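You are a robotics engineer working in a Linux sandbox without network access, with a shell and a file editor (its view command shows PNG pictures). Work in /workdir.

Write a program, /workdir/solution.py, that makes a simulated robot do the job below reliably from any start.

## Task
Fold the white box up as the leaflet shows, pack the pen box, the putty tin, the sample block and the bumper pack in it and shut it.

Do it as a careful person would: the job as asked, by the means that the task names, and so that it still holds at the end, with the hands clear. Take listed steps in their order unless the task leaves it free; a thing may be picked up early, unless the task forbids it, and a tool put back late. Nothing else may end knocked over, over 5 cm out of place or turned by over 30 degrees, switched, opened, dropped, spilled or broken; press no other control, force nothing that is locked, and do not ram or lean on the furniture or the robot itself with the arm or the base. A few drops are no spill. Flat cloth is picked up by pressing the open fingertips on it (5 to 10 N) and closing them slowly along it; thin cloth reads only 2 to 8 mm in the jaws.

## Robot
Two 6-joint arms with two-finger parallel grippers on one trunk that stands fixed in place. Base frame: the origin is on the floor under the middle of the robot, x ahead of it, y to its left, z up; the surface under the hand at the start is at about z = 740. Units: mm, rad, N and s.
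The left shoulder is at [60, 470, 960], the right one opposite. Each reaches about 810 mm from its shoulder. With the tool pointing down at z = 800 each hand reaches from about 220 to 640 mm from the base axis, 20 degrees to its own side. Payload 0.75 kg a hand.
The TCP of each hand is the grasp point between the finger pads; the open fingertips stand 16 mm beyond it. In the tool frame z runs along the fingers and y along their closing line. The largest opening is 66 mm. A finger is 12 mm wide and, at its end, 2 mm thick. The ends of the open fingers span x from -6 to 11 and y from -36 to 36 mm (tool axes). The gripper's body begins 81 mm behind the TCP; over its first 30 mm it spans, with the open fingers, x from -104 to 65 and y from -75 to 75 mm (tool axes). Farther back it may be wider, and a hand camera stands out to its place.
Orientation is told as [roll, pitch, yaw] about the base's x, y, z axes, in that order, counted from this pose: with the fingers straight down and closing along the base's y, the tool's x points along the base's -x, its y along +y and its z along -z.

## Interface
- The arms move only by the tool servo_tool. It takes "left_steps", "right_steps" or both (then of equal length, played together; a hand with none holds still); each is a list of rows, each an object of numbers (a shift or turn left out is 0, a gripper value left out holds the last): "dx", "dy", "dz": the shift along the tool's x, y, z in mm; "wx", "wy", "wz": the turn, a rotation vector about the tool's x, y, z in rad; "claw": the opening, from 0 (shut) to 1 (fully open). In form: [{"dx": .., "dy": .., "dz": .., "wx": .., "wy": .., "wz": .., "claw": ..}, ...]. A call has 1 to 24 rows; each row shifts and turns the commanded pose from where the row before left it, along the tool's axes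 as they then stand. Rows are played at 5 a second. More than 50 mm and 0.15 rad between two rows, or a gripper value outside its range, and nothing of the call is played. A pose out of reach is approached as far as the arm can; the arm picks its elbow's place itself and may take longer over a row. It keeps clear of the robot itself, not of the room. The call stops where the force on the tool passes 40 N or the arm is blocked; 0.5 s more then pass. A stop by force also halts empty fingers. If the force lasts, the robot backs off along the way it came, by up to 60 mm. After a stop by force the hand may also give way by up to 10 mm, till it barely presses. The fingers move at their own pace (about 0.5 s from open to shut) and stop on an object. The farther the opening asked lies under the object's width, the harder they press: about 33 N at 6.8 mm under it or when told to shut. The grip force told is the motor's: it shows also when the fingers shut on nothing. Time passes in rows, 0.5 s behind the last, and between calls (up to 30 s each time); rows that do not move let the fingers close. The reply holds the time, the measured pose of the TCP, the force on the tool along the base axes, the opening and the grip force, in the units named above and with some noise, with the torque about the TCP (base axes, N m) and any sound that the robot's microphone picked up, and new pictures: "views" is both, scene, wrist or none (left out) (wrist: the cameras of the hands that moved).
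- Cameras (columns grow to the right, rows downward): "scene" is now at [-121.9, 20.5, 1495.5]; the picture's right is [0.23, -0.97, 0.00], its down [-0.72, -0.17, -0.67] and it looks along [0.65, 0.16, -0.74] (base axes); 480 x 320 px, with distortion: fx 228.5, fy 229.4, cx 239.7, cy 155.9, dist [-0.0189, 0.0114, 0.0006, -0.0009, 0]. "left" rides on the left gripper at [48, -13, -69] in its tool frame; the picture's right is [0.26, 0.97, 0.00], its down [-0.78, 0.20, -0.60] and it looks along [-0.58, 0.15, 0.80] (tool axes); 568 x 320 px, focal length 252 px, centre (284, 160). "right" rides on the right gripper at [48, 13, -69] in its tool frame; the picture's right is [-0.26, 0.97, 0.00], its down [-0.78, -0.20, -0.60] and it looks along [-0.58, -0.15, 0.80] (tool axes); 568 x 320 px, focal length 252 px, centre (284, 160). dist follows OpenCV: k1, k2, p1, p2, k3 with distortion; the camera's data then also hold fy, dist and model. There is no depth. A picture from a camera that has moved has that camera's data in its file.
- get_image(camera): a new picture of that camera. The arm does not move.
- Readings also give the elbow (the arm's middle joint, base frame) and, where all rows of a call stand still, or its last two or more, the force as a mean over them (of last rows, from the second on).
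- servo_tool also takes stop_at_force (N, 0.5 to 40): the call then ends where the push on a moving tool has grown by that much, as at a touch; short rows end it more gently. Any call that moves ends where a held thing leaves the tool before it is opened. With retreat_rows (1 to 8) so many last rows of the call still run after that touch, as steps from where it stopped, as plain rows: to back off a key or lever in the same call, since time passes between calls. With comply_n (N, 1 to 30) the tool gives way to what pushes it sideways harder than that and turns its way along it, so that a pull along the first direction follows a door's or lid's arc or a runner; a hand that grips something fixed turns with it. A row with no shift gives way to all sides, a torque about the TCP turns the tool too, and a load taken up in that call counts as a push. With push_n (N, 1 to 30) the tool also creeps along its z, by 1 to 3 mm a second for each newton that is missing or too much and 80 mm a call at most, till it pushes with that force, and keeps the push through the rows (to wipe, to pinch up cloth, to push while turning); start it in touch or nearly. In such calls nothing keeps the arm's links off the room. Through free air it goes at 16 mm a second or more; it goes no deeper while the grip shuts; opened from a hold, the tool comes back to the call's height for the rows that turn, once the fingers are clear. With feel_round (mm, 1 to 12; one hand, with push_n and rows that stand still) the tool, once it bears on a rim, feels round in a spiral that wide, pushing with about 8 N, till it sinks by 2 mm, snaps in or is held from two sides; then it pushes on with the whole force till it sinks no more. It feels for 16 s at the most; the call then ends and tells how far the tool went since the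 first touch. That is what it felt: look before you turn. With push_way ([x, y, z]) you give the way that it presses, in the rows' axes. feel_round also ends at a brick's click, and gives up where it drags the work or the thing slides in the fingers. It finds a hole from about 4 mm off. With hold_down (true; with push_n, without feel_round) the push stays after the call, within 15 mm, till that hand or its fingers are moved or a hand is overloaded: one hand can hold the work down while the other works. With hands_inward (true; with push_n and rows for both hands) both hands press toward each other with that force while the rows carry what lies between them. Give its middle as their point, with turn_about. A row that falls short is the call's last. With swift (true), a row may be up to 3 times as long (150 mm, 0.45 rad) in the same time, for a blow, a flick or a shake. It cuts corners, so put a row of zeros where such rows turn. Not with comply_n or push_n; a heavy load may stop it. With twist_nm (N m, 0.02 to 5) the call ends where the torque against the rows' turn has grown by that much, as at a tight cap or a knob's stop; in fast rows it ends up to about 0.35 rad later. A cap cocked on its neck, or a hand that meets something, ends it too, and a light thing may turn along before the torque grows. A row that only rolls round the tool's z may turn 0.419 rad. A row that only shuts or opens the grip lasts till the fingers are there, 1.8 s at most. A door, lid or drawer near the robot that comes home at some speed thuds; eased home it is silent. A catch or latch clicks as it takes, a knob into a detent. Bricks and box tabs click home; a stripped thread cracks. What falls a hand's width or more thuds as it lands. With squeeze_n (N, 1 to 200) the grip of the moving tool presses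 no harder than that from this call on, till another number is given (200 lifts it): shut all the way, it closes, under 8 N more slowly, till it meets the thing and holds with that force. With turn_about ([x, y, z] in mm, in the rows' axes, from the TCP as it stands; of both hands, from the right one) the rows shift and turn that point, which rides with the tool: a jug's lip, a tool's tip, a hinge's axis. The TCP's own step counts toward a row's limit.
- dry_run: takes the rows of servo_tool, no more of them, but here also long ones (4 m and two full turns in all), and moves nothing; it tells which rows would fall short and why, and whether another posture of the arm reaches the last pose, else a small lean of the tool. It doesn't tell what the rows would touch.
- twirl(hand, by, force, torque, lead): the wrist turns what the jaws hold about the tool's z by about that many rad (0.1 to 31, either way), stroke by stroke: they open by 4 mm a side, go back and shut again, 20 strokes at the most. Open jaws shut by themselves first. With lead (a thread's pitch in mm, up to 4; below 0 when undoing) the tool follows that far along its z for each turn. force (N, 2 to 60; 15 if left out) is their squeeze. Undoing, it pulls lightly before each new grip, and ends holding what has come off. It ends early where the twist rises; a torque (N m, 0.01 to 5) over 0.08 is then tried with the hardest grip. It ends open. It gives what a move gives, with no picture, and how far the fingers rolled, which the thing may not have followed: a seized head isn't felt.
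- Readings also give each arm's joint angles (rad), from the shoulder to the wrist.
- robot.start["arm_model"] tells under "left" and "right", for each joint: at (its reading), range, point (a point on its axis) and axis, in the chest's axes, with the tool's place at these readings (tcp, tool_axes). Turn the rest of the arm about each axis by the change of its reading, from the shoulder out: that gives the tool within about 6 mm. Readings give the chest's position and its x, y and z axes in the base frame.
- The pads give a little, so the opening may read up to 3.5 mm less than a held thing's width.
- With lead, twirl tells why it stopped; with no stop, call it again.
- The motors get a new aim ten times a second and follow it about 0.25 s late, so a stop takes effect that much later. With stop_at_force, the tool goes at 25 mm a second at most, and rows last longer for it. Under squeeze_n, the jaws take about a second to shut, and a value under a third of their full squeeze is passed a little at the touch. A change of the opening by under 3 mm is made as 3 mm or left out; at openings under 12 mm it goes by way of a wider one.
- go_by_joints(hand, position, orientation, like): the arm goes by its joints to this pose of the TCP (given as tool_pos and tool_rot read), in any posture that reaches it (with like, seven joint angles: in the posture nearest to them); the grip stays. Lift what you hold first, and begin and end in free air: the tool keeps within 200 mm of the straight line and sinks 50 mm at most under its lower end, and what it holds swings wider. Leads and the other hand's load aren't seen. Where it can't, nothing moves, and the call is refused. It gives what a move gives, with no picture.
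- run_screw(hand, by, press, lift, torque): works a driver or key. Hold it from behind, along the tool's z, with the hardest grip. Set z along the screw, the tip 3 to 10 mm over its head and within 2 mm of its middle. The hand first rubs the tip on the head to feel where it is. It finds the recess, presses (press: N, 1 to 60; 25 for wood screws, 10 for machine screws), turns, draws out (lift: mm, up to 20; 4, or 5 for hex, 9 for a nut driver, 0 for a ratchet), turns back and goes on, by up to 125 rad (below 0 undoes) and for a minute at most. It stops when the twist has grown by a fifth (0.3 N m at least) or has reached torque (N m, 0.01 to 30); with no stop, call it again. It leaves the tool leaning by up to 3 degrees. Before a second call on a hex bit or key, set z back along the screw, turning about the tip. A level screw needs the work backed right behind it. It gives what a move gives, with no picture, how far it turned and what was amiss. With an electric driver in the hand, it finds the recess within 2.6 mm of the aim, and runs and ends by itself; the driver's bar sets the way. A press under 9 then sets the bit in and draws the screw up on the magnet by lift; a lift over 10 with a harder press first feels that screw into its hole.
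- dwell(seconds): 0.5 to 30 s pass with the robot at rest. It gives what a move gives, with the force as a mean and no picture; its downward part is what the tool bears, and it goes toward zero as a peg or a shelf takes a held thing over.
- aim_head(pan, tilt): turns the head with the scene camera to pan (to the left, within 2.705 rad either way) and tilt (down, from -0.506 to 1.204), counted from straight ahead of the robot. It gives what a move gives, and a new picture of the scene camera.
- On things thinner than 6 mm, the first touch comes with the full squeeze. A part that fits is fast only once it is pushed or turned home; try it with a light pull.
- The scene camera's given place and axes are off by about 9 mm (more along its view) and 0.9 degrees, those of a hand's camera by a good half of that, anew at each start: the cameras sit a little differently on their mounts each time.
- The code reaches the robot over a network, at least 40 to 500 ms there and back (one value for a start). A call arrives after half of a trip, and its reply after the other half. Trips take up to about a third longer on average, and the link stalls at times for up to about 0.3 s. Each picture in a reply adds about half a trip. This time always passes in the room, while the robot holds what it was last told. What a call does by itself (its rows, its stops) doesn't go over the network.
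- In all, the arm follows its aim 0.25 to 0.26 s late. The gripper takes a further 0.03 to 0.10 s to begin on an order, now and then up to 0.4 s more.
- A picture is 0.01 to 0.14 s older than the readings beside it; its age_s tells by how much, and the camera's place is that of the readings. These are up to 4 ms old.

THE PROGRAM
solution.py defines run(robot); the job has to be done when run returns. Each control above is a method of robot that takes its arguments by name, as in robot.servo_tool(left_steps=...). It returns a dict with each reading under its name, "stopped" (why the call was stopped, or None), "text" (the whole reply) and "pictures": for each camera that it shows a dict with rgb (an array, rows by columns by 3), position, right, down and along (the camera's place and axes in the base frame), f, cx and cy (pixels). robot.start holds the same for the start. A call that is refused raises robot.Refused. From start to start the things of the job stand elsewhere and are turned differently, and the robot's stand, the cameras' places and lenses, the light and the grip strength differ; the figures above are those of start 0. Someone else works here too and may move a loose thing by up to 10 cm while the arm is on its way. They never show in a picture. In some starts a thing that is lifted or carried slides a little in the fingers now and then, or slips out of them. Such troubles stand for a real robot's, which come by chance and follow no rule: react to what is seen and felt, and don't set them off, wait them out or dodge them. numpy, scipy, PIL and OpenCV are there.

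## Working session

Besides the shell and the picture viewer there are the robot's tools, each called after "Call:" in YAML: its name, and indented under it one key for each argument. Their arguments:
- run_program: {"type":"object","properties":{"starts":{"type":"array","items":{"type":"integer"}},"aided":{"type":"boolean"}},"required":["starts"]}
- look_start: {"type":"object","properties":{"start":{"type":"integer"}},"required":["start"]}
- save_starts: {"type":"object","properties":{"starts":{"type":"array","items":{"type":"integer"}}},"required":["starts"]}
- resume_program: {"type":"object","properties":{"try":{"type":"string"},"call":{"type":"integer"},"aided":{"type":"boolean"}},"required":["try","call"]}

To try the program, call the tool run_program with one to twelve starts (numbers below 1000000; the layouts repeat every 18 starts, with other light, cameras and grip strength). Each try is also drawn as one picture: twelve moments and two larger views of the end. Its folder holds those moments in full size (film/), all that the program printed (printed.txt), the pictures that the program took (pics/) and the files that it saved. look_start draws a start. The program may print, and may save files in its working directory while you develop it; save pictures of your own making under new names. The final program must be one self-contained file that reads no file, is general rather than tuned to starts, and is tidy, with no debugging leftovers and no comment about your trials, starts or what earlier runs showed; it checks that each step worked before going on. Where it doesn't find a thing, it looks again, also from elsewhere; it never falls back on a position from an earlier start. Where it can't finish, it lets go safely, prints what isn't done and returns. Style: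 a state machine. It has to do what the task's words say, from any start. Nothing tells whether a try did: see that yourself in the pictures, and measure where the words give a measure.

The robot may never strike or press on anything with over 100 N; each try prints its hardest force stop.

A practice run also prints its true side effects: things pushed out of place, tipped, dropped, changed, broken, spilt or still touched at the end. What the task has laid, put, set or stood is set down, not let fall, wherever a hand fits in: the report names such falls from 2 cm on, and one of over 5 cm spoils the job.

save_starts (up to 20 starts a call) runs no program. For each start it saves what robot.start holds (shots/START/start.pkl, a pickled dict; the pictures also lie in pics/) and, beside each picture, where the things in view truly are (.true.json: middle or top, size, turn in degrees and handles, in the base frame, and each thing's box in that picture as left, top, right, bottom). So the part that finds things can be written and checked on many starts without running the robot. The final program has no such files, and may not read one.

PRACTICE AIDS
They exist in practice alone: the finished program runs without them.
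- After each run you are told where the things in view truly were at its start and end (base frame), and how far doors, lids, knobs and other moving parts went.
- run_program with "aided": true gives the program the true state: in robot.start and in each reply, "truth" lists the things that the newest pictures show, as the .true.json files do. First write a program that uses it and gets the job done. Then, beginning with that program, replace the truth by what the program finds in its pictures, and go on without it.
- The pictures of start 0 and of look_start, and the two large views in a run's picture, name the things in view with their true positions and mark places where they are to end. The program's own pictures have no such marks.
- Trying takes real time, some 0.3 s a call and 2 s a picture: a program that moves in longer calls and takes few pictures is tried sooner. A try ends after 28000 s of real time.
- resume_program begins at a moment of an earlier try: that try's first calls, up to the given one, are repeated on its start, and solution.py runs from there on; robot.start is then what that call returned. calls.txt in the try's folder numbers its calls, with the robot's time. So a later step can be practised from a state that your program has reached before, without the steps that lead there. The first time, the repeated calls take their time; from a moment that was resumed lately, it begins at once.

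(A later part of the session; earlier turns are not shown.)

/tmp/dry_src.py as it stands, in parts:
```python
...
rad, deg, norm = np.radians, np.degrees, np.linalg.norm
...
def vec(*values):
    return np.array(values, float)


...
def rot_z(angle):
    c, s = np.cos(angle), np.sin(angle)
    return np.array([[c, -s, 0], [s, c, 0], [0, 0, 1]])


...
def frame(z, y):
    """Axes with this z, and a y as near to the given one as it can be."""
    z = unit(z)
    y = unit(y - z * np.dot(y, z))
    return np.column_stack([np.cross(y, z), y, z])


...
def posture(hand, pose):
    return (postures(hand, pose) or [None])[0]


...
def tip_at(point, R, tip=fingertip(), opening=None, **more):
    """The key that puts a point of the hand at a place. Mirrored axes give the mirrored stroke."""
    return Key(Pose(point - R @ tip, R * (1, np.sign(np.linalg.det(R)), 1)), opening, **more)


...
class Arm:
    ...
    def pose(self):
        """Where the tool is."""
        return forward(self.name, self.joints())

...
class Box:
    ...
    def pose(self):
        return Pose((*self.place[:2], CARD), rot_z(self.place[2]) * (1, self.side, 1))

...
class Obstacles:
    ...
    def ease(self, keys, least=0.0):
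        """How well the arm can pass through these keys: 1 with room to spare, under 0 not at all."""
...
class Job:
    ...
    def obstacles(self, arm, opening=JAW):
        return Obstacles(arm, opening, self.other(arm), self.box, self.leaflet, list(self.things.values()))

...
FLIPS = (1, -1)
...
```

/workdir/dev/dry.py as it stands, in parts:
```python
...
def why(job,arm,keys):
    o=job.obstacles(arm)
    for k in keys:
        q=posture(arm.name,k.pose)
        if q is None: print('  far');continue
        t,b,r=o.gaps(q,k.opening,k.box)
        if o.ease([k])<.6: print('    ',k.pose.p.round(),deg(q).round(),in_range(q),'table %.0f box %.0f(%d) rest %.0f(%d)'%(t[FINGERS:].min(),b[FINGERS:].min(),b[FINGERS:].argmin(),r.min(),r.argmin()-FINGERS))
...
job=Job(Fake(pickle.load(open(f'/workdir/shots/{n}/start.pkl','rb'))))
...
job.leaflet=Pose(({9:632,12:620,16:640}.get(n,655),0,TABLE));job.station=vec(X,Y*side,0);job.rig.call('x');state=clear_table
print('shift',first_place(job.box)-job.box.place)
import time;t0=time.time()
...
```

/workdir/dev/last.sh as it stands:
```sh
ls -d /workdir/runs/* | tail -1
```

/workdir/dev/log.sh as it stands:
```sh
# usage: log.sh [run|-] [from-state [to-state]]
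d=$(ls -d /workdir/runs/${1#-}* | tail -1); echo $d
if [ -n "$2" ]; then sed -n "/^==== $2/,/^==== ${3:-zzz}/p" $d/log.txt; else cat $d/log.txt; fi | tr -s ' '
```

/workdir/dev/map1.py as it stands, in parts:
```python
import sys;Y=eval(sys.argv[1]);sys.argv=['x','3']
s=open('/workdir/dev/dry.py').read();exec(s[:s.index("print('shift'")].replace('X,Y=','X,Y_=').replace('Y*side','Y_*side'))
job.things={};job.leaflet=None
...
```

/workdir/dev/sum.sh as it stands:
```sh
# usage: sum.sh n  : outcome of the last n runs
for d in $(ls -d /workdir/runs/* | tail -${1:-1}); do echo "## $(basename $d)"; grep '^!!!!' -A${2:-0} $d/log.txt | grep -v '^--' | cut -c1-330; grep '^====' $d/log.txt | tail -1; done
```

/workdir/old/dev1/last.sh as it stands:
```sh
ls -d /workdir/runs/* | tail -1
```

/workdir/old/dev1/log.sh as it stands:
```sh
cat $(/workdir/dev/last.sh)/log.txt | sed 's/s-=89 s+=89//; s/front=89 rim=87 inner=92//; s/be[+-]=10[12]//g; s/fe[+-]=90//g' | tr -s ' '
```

```bash
cd /workdir; bash dev/sum.sh 4
```

```text
## 097_start10
!!!! clear_table 50 Trouble('the left hand has no room') ['clear_table:1719', 'carry:1649', 'plan_carry:1638'] B=(485,-51,y17,t0)
==== clear_table call 45 t 99 B=(485,-51,y17,t0)
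## 097_start12
!!!! inspect 611 Trouble("the lid doesn't stay shut") ['inspect:1613', 'require:997'] ns=89 fs=89 nfe=90 ffe=90 nbe=90 fbe=90 nw=89 fw=95 front=89 rim=88 inner=92 back=87 lid=48 B=(408,-30,y-3,t0)
==== inspect call 603 t 1181 ns=89 fs=89 nfe=90 ffe=90 nbe=90 fbe=91 nw=89 fw=95 front=89 rim=88 inner=92 back=87 lid=86 B=(408,-30,y-3,t0)
## 097_start19
!!!! fold_wings 403 Trouble("the near wing doesn't stay folded in") ['fold_wings:1531', 'require:997'] fs=89 ns=89 ffe=90 nfe=90 fbe=101 nbe=95 fw=61 nw=83 front=90 rim=82 inner=97 lid=2 flap=51 B=(408,9,y176,t0)
==== fold_wings call 385 t 724 fs=89 ns=89 ffe=90 nfe=90 fbe=101 nbe=95 fw=61 nw=61 front=90 rim=82 inner=97 back=34 lid=7 flap=51 B=(408,9,y176,t0)
## 097_start3
!!!! inspect 590 Trouble("the lid doesn't stay shut") ['inspect:1613', 'require:997'] ns=89 fs=89 nfe=90 ffe=90 nbe=94 fbe=95 nw=87 fw=97 front=89 rim=90 inner=89 back=50 lid=48 flap=-5 B=(421,-30,y1,t0)
==== inspect call 582 t 1185 ns=89 fs=89 nfe=90 ffe=90 nbe=94 fbe=95 nw=87 fw=97 front=89 rim=90 inner=89 back=75 lid=57 flap=-5 B=(421,-30,y1,t0)
```

```bash
cd /workdir; bash dev/log.sh 097_start3 | grep '^====' | cut -c1-170 | tail -8; bash dev/log.sh 097_start3 shut_lid inspect | cut -c1-140; bash dev/log.sh 097_start12 shut_lid inspect | cut -c1-140 | tail -25; cat old/dev1/close.py | sed -n 20,62p; tail -42 runs/089*/log.txt | cut -c1-120 | tr -s ' '
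```

```text
==== fold_back_ears call 293 t 601 ns=89 fs=89 nfe=90 ffe=90 front=89 rim=90 inner=89 B=(418,-9,y0,t0)
==== raise_back call 317 t 657 ns=89 fs=89 nfe=90 ffe=90 nbe=102 fbe=102 front=89 rim=90 inner=89 B=(417,-13,y0,t0)
==== crease_wings call 349 t 718 ns=89 fs=89 nfe=90 ffe=90 nbe=102 fbe=102 front=89 rim=90 inner=89 back=28 lid=19 flap=2 B=(417,-13,y0,t0)
==== fold_wings call 389 t 803 ns=89 fs=89 nfe=90 ffe=90 nbe=102 fbe=102 nw=61 fw=62 front=89 rim=90 inner=89 back=26 lid=19 flap=51 B=(416,-14,y1,t0)
==== pack call 444 t 917 ns=89 fs=89 nfe=90 ffe=90 nbe=102 fbe=102 nw=87 fw=97 front=89 rim=90 inner=89 back=26 lid=9 flap=50 B=(415,-14,y1,t0)
==== stand_lid call 524 t 1084 ns=89 fs=89 nfe=90 ffe=90 nbe=101 fbe=101 nw=87 fw=97 front=89 rim=90 inner=89 back=26 lid=8 flap=50 B=(414,-19,y2,t0)
==== shut_lid call 549 t 1140 ns=89 fs=89 nfe=90 ffe=90 nbe=101 fbe=101 nw=87 fw=97 front=89 rim=90 inner=89 back=42 lid=16 flap=48 B=(415,-18,y1,t0)
==== inspect call 582 t 1185 ns=89 fs=89 nfe=90 ffe=90 nbe=94 fbe=95 nw=87 fw=97 front=89 rim=90 inner=89 back=75 lid=57 flap=-5 B=(421,-30,y1,t0)
/workdir/runs/097_start3
==== shut_lid call 549 t 1140 ns=89 fs=89 nfe=90 ffe=90 nbe=101 fbe=101 nw=87 fw=97 front=89 rim=90 inner=89 back=42 lid=16 flap=48 B=(415,-
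 550 R9 -1,-91,78 e-1,-1,-1 F0,0,2 o66 g0 
 551 R4 -1,-90,53 e-1,0,0 F0,0,1 o66 g0 
 552 R2 0,-92,52 e0,-3,-2 P0,0,-12 F1,0,13 o66 g0 
 553 L16 -2,246,49 e-2,0,0 F0,1,2 o66 g0 [r F-0,0,15] sam=(383,-57,752,y-179,t0)
 554 L4 -1,215,48 e-1,-1,0 F-4,2,2 o66 g0 
 555 L10 0,116,88 e0,1,0 F-3,2,0 o66 g0 back=79 lid=23
 556 L3 0,88,71 e0,0,0 P1,-1,-1 F-3,4,2 o66 g0 back=91 lid=31 sam=(383,-58,752,y-179,t0)
 557 L2 1,78,56 e1,0,3 P2,-2,-2 F-3,5,5 o66 g1 lid=48
 558 L3 2,77,52 e2,1,1 P1,-2,-2 F-1,2,0 o66 g0 lid=56 sam=(384,-58,752,y-179,t0)
 559 R7 -1,-127,57 e-1,1,1 F3,2,-3 o66 g0 [l F-0,2,-1] B=(415,-19,y1,t0) sam=(383,-58,752,y-179,t0) bum=(462,-58,753,y-179,t0) put=(415,0,75
 561 get_image lid=55 sam=(384,-58,752,y-179,t0) pen=(413,42,753,y1,t0)
 562 get_image B=(415,-20,y1,t0) sam=(384,-59,752,y-179,t0) bum=(462,-59,753,y-179,t0) put=(415,-1,753,y32,t0)
 563 L2 2,74,51 e2,-1,3 P2,-2,-3 F-3,3,4 o66 g1 lid=61 B=(416,-23,y1,t0) sam=(384,-62,752,y-179,t0) bum=(463,-62,753,y-179,t0) pen=(414,39,7
 564 L2 2,73,47 e2,0,1 P1,-2,-3 F-2,3,3 o66 g1 lid=69
 565 get_image [l F-2,3,3] 
 568 R1 1,-114,56 e1,0,-1 P2,1,-2 F-3,-2,1 o66 g0 
 569 R1 1,-107,55 e1,-3,-1 P1,1,-1 F-5,-4,1 o66 g0 flap=50
 570 R1 1,-102,52 e1,-6,-5 P1,2,-1 F-5,-5,0 o66 g0 [l F-3,7,9] lid=68 flap=60 B=(417,-24,y1,t0) sam=(385,-62,752,y-179,t0) put=(416,-4,753,y
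 571 R1 2,-95,54 e2,-5,-3 P2,3,1 F-4,-6,-1 o66 g0 lid=66 flap=73 sam=(386,-63,752,y-179,t0) bum=(464,-63,753,y-179,t0) pen=(415,38,753,y1,t0
 572 R1 3,-90,56 e3,-4,-1 P2,5,2 F-4,-7,-2 o66 g0 [l F-4,8,13] lid=64 flap=81 B=(418,-25,y1,t0) sam=(386,-64,752,y-179,t0) pen=(415,37,753,y
 573 R1 3,-88,56 e3,-2,0 P2,6,1 F-2,-7,-1 o66 g0 flap=85 bum=(464,-64,753,y-179,t0) pen=(416,37,753,y1,t0) put=(418,-5,753,y32,t0)
 574 L2 6,73,53 e6,1,8 P1,-3,-5 F-6,11,14 o66 g1 [r F-1,-6,-2] fbe=102 lid=63 flap=93 B=(421,-30,y1,t0) sam=(388,-67,752,y-180,t0) bum=(467,
 575 R1 2,-94,55 e2,-2,-2 P1,3,1 F5,-1,-5 o66 g0 lid=65 flap=83
 576 L2 6,72,52 e6,1,9 P1,-4,-7 F-6,12,16 o66 g0 [r F5,-2,-6] nbe=102 flap=82 B=(421,-31,y1,t0) sam=(389,-68,752,y-180,t0) bum=(467,-69,753,
 577 R5 0,-124,66 e0,-3,-2 F4,1,-3 o66 g0 [l F-0,3,7] lid=72 flap=40 sam=(389,-69,752,y-180,t0) bum=(468,-69,753,y-180,t0)
 578 L2 5,71,47 e5,1,6 P0,-3,-8 F-1,6,12 o66 g1 nw=88 lid=75 flap=28
 579 L2 6,71,43 e6,2,4 P1,-4,-11 F0,3,10 o66 g1 back=90 lid=82 flap=-6 B=(422,-31,y1,t0) bum=(468,-69,753,y-179,t0) pen=(419,31,753,y1,t0)
 580 L1 4,69,40 e4,1,1 P0,-4,-11 F0,5,10 o66 g0 back=91 lid=87 flap=-33 B=(421,-31,y1,t0) sam=(388,-69,752,y-180,t0) bum=(467,-69,753,y-179,
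 581 L9 4,88,87 e0,0,0 F4,-3,-2 o66 g0 nbe=94 fbe=95 nw=87 back=76 lid=57 flap=-5 B=(421,-30,y1,t0) sam=(388,-68,752,y-180,t0) pen=(419,32,7
 582 dwell back=75
==== inspect call 582 t 1185 ns=89 fs=89 nfe=90 ffe=90 nbe=94 fbe=95 nw=87 fw=97 front=89 rim=90 inner=89 back=75 lid=57 flap=-5 B=(421,-30,
 579 L3 3,78,51 e3,2,0 P1,-2,-1 F-1,3,-1 o66 g0 lid=60 sam=(376,-57,752,y-2,t0)
 580 R7 0,-128,57 e0,0,0 F2,2,-2 o66 g0 [l F0,2,-1] lid=59 B=(407,-19,y-3,t0) pen=(410,42,753,y-2,t0)
 581 get_image bum=(444,-59,753,y178,t0)
 582 get_image sam=(376,-58,752,y-2,t0) put=(408,0,753,y-93,t0)
 583 get_image lid=58
 584 L2 2,74,52 e2,0,3 P1,-3,-2 F0,2,0 o66 g0 lid=62 B=(406,-24,y-3,t0) sam=(374,-63,752,y-2,t0) pen=(409,37,753,y-2,t0) put=(407,-5,753,y-9
 585 L2 2,71,47 e2,-2,1 P1,-3,-3 F-2,3,3 o66 g0 lid=70 B=(406,-26,y-3,t0) sam=(374,-64,752,y-2,t0) pen=(409,36,753,y-2,t0) put=(407,-6,753,y
 586 get_image [l F-2,3,3] 
 588 get_image bum=(442,-65,753,y178,t0)
 589 R1 1,-115,56 e1,-1,-1 P1,1,-1 F-2,-3,1 o66 g0 
 590 R1 2,-107,55 e2,-4,-2 P1,2,-1 F-3,-4,1 o66 g0 flap=51
 591 R1 2,-102,52 e2,-6,-5 P0,2,0 F-4,-7,-1 o66 g0 [l F-4,8,10] lid=69 flap=63 bum=(442,-66,753,y178,t0)
 592 R1 2,-94,55 e2,-4,-2 P0,3,2 F-2,-7,-1 o66 g0 lid=66 flap=77 B=(406,-27,y-3,t0) sam=(375,-65,752,y-3,t0) bum=(443,-67,753,y178,t0) pen=(
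 593 R1 3,-89,56 e3,-3,-1 P0,4,3 F-3,-7,-2 o66 g0 lid=65 flap=86 B=(407,-28,y-3,t0) sam=(375,-66,752,y-3,t0) pen=(410,34,753,y-2,t0)
 594 R1 3,-87,57 e3,-1,0 P-1,4,3 F1,-6,-2 o66 g0 [l F-5,9,13] lid=64 flap=88 put=(408,-8,753,y-93,t0)
 595 L2 6,75,53 e6,3,8 P0,-2,-4 F-5,10,14 o66 g0 [r F-1,-5,-3] flap=96 B=(409,-32,y-3,t0) sam=(377,-70,752,y-3,t0) bum=(445,-71,753,y178,t0)
 596 R1 1,-93,56 e1,-1,-1 P0,2,2 F4,0,-5 o66 g0 [l F-2,6,10] lid=66 flap=90
 597 L2 7,73,51 e7,2,8 P1,-4,-7 F-5,12,16 o66 g0 [r F4,-1,-6] nbe=102 fbe=102 lid=68 B=(410,-34,y-3,t0) sam=(378,-71,752,y-3,t0) bum=(447,-7
 598 R5 1,-124,65 e1,-3,-3 F3,1,-4 o66 g0 [l F1,3,9] lid=73 flap=35 sam=(378,-72,752,y-3,t0)
 599 L2 6,71,48 e6,1,7 P-1,-2,-7 F-2,8,13 o66 g0 lid=75 flap=25
 600 L2 4,71,39 e4,2,0 P-1,-4,-11 F0,4,9 o66 g0 nbe=100 lid=87 flap=-34 B=(407,-34,y-3,t0) sam=(376,-72,752,y-3,t0) bum=(444,-73,753,y178,t0
 601 L1 4,71,39 e4,2,0 P-2,-3,-10 F0,6,11 o66 g0 fbe=101 lid=89 flap=-38
 602 L9 4,88,85 e0,-1,-1 F4,-3,-2 o66 g0 nbe=91 fbe=91 back=87 lid=86 flap=0 B=(408,-31,y-3,t0) sam=(376,-69,752,y-3,t0) bum=(445,-70,753,y1
 603 dwell nbe=90 B=(408,-30,y-3,t0)
==== inspect call 603 t 1181 ns=89 fs=89 nfe=90 ffe=90 nbe=90 fbe=91 nw=89 fw=95 front=89 rim=88 inner=92 back=87 lid=86 B=(408,-30,y-3,t0)
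        return [tip_at(C(rot_y(rad(a))@(-49.5+d,along,0)),Rm) for d in (depth,-25)]
    P=stroke(*job.best(arm,stroke,itertools.product(leans,(1,-1)),30))
    job.approach(arm,P[0],0.45,P[1].p-P[0].p);rig.play({arm:[arm.q]*4},{arm:0.0})
    return P

def lid_key(job,flip,lean,b,l,d,t):
    B=job.box.folded({'back':b,'lid':l});F=B.frames()['lid'];Rm=job.astride('back',lean,flip,-t)
    p=tip_at(F((0,145.8+d,-1.5)),Rm,low_corner(Rm,JAW,-flip,-F.R[:,2]));p.box=B;return p
def corner_key(job,flip,lean,l,b=90.5):
    h=np.interp(l,(30,70),(20,22));a=rad(l)
    d=-h*np.cos(a)+np.sqrt(64**2-(h*np.sin(a))**2)-3*np.tan(a/2)+1
    return lid_key(job,flip,lean,b,l,d,deg(np.arctan2(h+d*np.cos(a),d*np.sin(a))))
def experiment(job):
    rig,L,R=job.rig,job.left,job.right;DEV.quiet=True
    raise_back(job,L);true_locate(job);note(tsum());mark('raised');assert job.box.angles["back"]>15
    job.leave(R,80*UP);true_locate(job);grip(job,R,'side-',-45,(45,));a0=job.box.angles
    def key(b,l,d,t):
        B=job.box.folded({'back':b,'lid':l});F=B.frames()['lid'];Rm=B.pose().R@frame(vec(0,-np.sin(rad(t)),-np.cos(rad(t))),vec(1,0,0))
        return tip_at(F((0,145.8+d,-1.5)),Rm,low_corner(Rm,normal=-F.R[:,2]))
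    P=[key(*k) for k in [(a0['back']-8,a0['lid'],160,55),(50,25,160,55),(68,34,150,55),(78,36,110,55),(86,38,70,55),(90,42,55,55)]]
    job.approach(L,P[0],1.0,-30*P[0].R[:,2])
    for p in P[1:]: rig.step(L,p,most=3)
    rig.call('dwell',seconds=7);note(tsum())
    rig.follow(L,[key(75,35,55,55),key(60,25,55,55),key(45,20,55,55)],[0*UP]*3)
    rig.play({R:[R.q]*2},{R:0.2});rig.shift(R,-70*R.aim().R[:,2]);true_locate(job);note(tsum());mark('upright')
    close(job)
def close(job):
    rig,L,R=job.rig,job.left,job.right;B=job.box.pose();a0=job.box.angles
    Rm=B.R@frame(vec(0,np.sin(rad(35)),-np.cos(rad(35))),vec(-1,0,0));note('D405 up',-Rm[2,0])
    T=lambda y,z:tip_at(job.box.pose()((0,y,z)),Rm,low_corner(Rm))
    job.approach(R,T(-94,50.5),1.0);rig.move(R,push=-12*UP);DEV.quiet=False;DEV.tip['left']=fingertip(JAW,-1);DEV.tip['right']=low_corner(Rm)
    P=[lid_key(job,1,0,a0['back']-10,a0['lid']-5,75,52),lid_key(job,1,0,75,30,70,52),lid_key(job,1,0,86,40,60,52)]+[corner_key(job,1,0,l) for l in(52,60)]
    job.approach(L,P[0],1.0,30*B.R[:,1])
    for p in P[1:]: rig.step(L,p,most=3)
    rig.follow(R,[T(-94,54),T(-132,54)],[0*UP]*2);true_locate(job)
    for l in (66,72.5): rig.step(L,corner_key(job,1,0,l),most=4)
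    true_locate(job);mark('low')
    for y in(-118,-108,-100,-94,-90,-90): rig.step(R,T(y,54),most=8)
    mark('tucked')
    for l in (76,79,82): rig.step(L,corner_key(job,1,0,l),most=15)
    rig.follow(R,[T(-105,56),T(-125,65)],[0*UP]*2)
    for l in (85,88,90): rig.step(L,corner_key(job,1,0,l),most=15)
    job.leave(L,vec(0,20,50));rig.call('dwell',seconds=20);job.view(R);job.view();mark('shut')
best left 0.95 (0, 1)
[422 -45 741 y2 t0] s-=89 s+=89 be-=101 be+=101 front=89 rim=87 inner=92 back=23 lid=10 flap=44
==== MARK raised call 357 t 776.8
best right 1.0 (45, 1)
[423 -44 741 y1 t0] s-=89 be-=101 be+=101 front=89 rim=87 inner=92 back=91 lid=40 w-=86 w+=92
[423 -44 741 y1 t0] s-=89 be-=101 be+=101 front=89 rim=87 inner=92 back=49 lid=19 w-=86 w+=92
==== MARK upright call 375 t 820.7
D405 up 0.5735764363498989
379 L16 [ -1. 212.6 88.2] e[-1. -0.1 0.2] F[ 3 -1 -3] o65.8 g0 [423 -44 742 y1 t0] s-=89 s+=89 front=89 rim=87 inner=9
380 L4 [ -1.2 182.3 87.8] e[-1.4 -0.6 -0.3] F[-3 1 2] o65.8 g0 
381 L8 [ 0.7 96.3 113.2] e[ 0.6 2.1 -0.3] F[-4 2 2] o65.8 g0 [423 -44 742 y1 t0] s-=89 be-=101 be+=101 front=89 rim=87
382 L3 [ 2.2 67.1 98.1] e[ 1.9 -0.1 1.2] F[-2 3 2] o65.8 g0 [423 -44 742 y1 t0] s-=89 be-=101 be+=101 front=89 rim=87 
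383 L2 [ 2.2 58.4 83.3] e[ 2.1 -0.5 3.3] F[-3 4 4] o66.0 g0 [423 -44 741 y1 t0] be-=101 be+=101 front=89 rim=87 inner=
384 L3 [ 3.5 54.6 78.5] e[3.3 1. 3.3] F[-1 1 0] o65.9 g0 [423 -44 741 y1 t0] be-=101 be+=101 front=89 rim=87 inner=92 
385 R7 [ 0.4 -131.7 54.1] e[0.4 0.3 0.1] F[ 3 2 -2] o66.0 g0 [423 -45 741 y1 t0] be-=101 be+=101 front=89 rim=87 inner
386 get_image [423 -46 741 y1 t0] s-=89 s+=89 be-=101 be+=101 front=89 rim=87 inner=92 lid=55 w-=87 w+=92 flap=44
387 L2 [ 1.9 50.3 72.1] e[1.6 0.3 1. ] F[-2 3 4] o66.0 g0 [423 -48 741 y1 t0] s-=89 s+=89 be-=101 be+=101 front=89 rim
388 L2 [ 0.7 47. 65.4] e[ 0.4 0.9 -0.7] F[-2 4 4] o66.0 g0 [422 -49 741 y2 t0] s-=89 s+=89 be-=101 be+=101 front=89 ri
390 dwell [422 -49 741 y2 t0] s-=89 s+=89 be-=101 be+=101 front=89 rim=87 inner=92 lid=72 w-=87 w+=92 flap=44
==== MARK low call 390 t 844.9
391 R1 [ -1.1 -118.3 53.2] e[-1.1 -0.3 -0.8] F[-4 -2 1] o66.0 g0 
392 R1 [ 0.5 -114.2 50.4] e[ 0.5 -6.1 -3.6] F[-5 -6 0] o66.0 g0 [422 -49 741 y2 t0] s-=89 s+=89 be-=101 be+=101 front=
393 R1 [ 2.7 -108. 50.3] e[ 2.7 -8. -3.8] F[-4 -7 -1] o66.0 g0 [422 -49 741 y2 t0] s-=89 s+=89 be-=101 be+=101 front=8
394 R1 [ 3.1 -97.6 53.1] e[ 3.1 -3.6 -1. ] F[-4 -6 -2] o66.0 g0 [422 -49 741 y2 t0] s-=89 s+=89 be-=101 be+=101 front=
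395 R1 [ 2.9 -91.9 54. ] e[ 2.8 -1.8 -0. ] F[-2 -7 -2] o65.8 g0 [422 -49 741 y2 t0] s-=89 s+=89 be-=101 be+=101 front=
396 R1 [ 1.5 -90.1 54.3] e[ 1.5 -0.1 0.3] F[ 0 -5 -2] o65.8 g0 [422 -49 741 y2 t0] s-=89 s+=89 be-=101 be+=101 front=8
397 dwell [422 -49 741 y2 t0] s-=89 s+=89 be-=101 be+=101 front=89 rim=87 inner=92 lid=65 w-=87 w+=92 flap=94
==== MARK tucked call 397 t 852.7
398 L2 [ 5.2 45.2 70.8] e[5. 0.7 7.1] F[-5 9 12] o66.0 g0 [422 -49 741 y2 t0] s-=89 s+=89 be-=101 be+=101 front=89 rim
399 L1 [ 6.2 41.8 69.7] e[ 5.9 -1.2 8.4] F[-4 11 17] o66.0 g1 [422 -49 741 y2 t0] s-=89 s+=89 be-=101 be+=101 front=89
400 L2 [ 6.5 38.2 65.3] e[ 6.2 -3.3 6.7] F[ 0 7 15] o66.0 g1 [422 -49 741 y2 t0] s-=89 s+=89 be-=102 be+=102 front=89 
401 R5 [ -0.5 -124.7 65. ] e[-0.5 0.3 -0. ] F[ 3 2 -2] o66.0 g0 [422 -49 741 y2 t0] s-=89 s+=89 be-=101 be+=101 front=
402 L2 [-3.9 40.4 50.3] e[-4. 0.5 -4.8] F[-2 3 4] o66.0 g1 [422 -49 741 y2 t0] s-=89 s+=89 be-=101 be+=101 front=89 ri
403 L2 [-3.8 39.2 50.2] e[-3.9 0.5 -2. ] F[-3 5 6] o65.8 g0 [422 -49 741 y2 t0] s-=89 s+=89 be-=102 be+=102 front=89 r
404 L1 [-2.6 38.2 48.9] e[-2.7 0.2 -1.5] F[-5 6 5] o65.8 g0 [422 -49 741 y2 t0] s-=90 s+=90 be-=103 be+=103 front=89 r
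405 L6 [ 1.4 57.6 100.7] e[ 0.8 -0.4 0.5] F[ 4 -4 -1] o65.8 g0 
407 get_image [418 -57 742 y2 t0] s-=90 s+=90 front=89 rim=87 lid=90 w-=88 w+=92 flap=90
408 get_image [418 -57 742 y2 t0] s-=90 s+=90 front=89 rim=87 lid=90 w+=92 flap=90
==== MARK shut call 409 t 887.4
```

```bash
cd /workdir; bash dev/log.sh 097_start19 lock_front fold_back | cut -c1-110 | tail -9;  bash dev/log.sh 097_start12 lock_front fold_back | cut -c1-110 | tail -8; bash dev/log.sh 097_start19 fold_wings | cut -c1-120 | tail -17; cat > /tmp/t.py <<'E'
import sys;sys.argv=['x','10','420','-15']
s=open('/workdir/dev/dry.py').read();exec(s[:s.index("print('shift'")])
arm=job.arms[0];t=job.things['pen box']
for lean in (28,35,42,48):
  for spin in (0,180):
    for flip in FLIPS:
        R = frame(vec(np.sin(rad(lean)), 0, -np.cos(rad(lean))), vec(0, flip, 0))
        k=tip_at(t.pose((0,0,-3.5)),t.pose.R@rot_z(rad(spin))@R,opening=44)
        if posture('left',k.pose) is not None: print(lean,spin,flip,job.obstacles(arm).ease([k]));why(job,arm,[k])
E
python3 /tmp/t.py
```

```text
 278 L1 4,-91,56 e0,-1,-1 F0,0,0 o0 g25 
 279 L1 6,-89,57 e1,0,0 F-3,-3,0 o0 g25 
 280 L1 3,-89,57 e-1,1,0 F3,4,-1 o0 g25 
 281 L4 3,-93,51 e-1,-2,-1 P0,0,-24 F0,1,30 o0 g25 heard: click, click fs=89 rim=82 inner=98
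 282 L1 3,-92,51 e-2,-2,-2 P0,0,-21 F-1,1,23 o0 g25 inner=97
 283 L1 3,-92,51 e-2,-2,-2 P0,0,-25 F0,1,25 o0 g25 
 284 L7 4,-88,94 e0,2,1 F-1,1,-2 o0 g25 
 285 R15 -37,113,146 e0,0,-1 F-3,2,0 o66 g0 
==== fold_back_ears call 289 t 535 fs=89 ns=89 ffe=90 nfe=90 front=90 rim=82 inner=97 B=(411,5,y178,t0)
 304 R22 -2,-94,69 e-1,1,-1 F-3,-4,-1 o0 g24 
 305 R8 4,-90,71 e-1,0,-1 F-2,-3,0 o0 g24 
 306 R2 5,-89,58 e0,1,1 F1,0,1 o0 g24 
 307 R4 4,-90,53 e-1,0,0 P0,0,-24 F0,0,24 o0 g24 heard: click, click fs=89 rim=84 inner=95
 308 R1 5,-91,53 e0,-1,0 P0,0,-27 F1,2,26 o0 g24 front=89 rim=87 inner=92 back=-1 B=(404,-11,y0,t1)
 309 R7 6,-90,93 e1,0,0 F0,0,-1 o0 g24 back=0 B=(404,-11,y0,t0)
 310 L16 -42,111,145 e-1,-1,-1 F-4,2,0 o66 g0 
==== fold_back_ears call 314 t 626 ns=89 fs=89 nfe=90 ffe=90 front=89 rim=87 inner=92 B=(404,-11,y0,t0)
 best r press_over.stroke (25, 1) 1.0
 386 R18 -85,212,162 e0,0,0 F0,-1,2 o66 g0 
 387 R7 -85,227,109 e0,0,0 F0,1,2 o66 g0 
 388 R19 -79,258,3 e-4,1,-1 P0,0,-20 F-2,-3,20 o66 g0 [l F2,-3,25] lid=0
 389 R9 -71,258,16 e-1,1,-1 P0,0,-20 F0,-2,17 o58 g0 nw=78
 390 R2 -69,258,16 e-3,1,-1 P0,0,-20 F-1,0,20 o54 g0 nw=87
 391 R2 -67,259,17 e-3,1,-1 P0,0,-20 F-2,0,20 o48 g0 nw=96
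 392 R2 -65,259,16 e-5,1,-2 P0,0,-20 F-2,0,22 o42 g0 nw=105
 393 R1 -64,259,14 e-7,1,-2 P0,0,-20 F-3,0,21 o36 g0 nw=113
 394 R1 -62,259,13 e-7,2,-1 P0,0,-20 F-3,0,22 o30 g0 nw=121
 395 R1 -63,260,10 e-11,3,-2 P0,0,-20 F-3,3,25 o23 g0 nw=127
 396 R3 -63,259,8 e-11,2,-1 P0,0,-20 F-3,2,25 o19 g0 nw=142
 397 dwell [r F-4,-3,26] 
 398 R9 -70,257,18 e-3,-1,0 F0,0,-2 o54 g0 [l F-1,0,30] nw=87
 399 R8 -68,256,93 e-2,-2,0 F-1,0,-2 o54 g0 nw=83 lid=2
 400 R6 27,223,190 e0,2,-2 F0,1,-2 o66 g0 [l F1,-1,27] back=1
!!!! fold_wings 403 Trouble("the near wing doesn't stay folded in") ['fold_wings:1531', 'require:997'] fs=89 ns=89 ffe=9
28 180 1 -1.7000102317950203
     [680. 189. 762.] [25. 67. 39. -5. 46. 10.] True table 43 box 31(10) rest -43(8)
28 180 -1 -1.105368815181273
     [674. 191. 759.] [  25.   65.   44.   -5.   43. -170.] True table 49 box 51(8) rest -28(10)
35 180 1 -0.9689049107506517
     [678. 190. 762.] [26. 62. 53. -9. 31. 14.] True table 32 box 27(10) rest -24(8)
35 180 -1 -0.844674897989793
     [672. 192. 757.] [  26.   61.   56.   -9.   29. -166.] True table 32 box 33(8) rest -21(-10)
42 180 1 -0.8298424074206487
     [677. 190. 761.] [ 26.  59.  62. -18.  18.  23.] True table 21 box 24(10) rest -21(-5)
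42 180 -1 -0.829842407421339
     [671. 192. 756.] [  26.   58.   64.  -19.   16. -155.] True table 14 box 14(8) rest -21(-10)
48 180 1 -0.8189469905627474
     [675. 191. 760.] [ 26.  58.  68. -44.   9.  49.] True table 11 box 23(10) rest -20(-5)
48 180 -1 -0.8189469905695096
     [670. 192. 754.] [  26.   58.   70.  -52.    8. -123.] True table -2 box -2(8) rest -20(-10)
```

```bash
cd /workdir; ls; ls src dev; wc -l src/*
```

```text
dev
old
pics
runs
shots
solution.py
src
start0
dev:
aided.py
anvil.py
build.py
clamp.py
close.py
diag.py
dry.py
e.py
e2.py
fit0.pkl
fit0.py
fit1.pkl
fit1.py
fit2.py
fit3.py
fit4.py
fitk.py
fitk2.py
fitk3.py
harness.py
kin_check.py
last.sh
lib0.py
lib1.py
lib2.py
load.py
log.sh
map1.py
off.py
plot.py
pry.py
rec.py
roof.py
show.py
shut.py
sub.py
sum.sh
t1.py
t2.py
t3.py
t4.py
t5.py
tops.py
twist.py
wings.py
x1.py

src:
10_geometry.py
20_rig.py
30_box.py
35_things.py
40_vision.py
50_planning.py
60_job.py
65_folds.py
70_states.py
75_packing.py
80_main.py
  211 src/10_geometry.py
  193 src/20_rig.py
  111 src/30_box.py
   33 src/35_things.py
  201 src/40_vision.py
  172 src/50_planning.py
   76 src/60_job.py
  193 src/65_folds.py
  424 src/70_states.py
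  125 src/75_packing.py
   35 src/80_main.py
 1774 total
```

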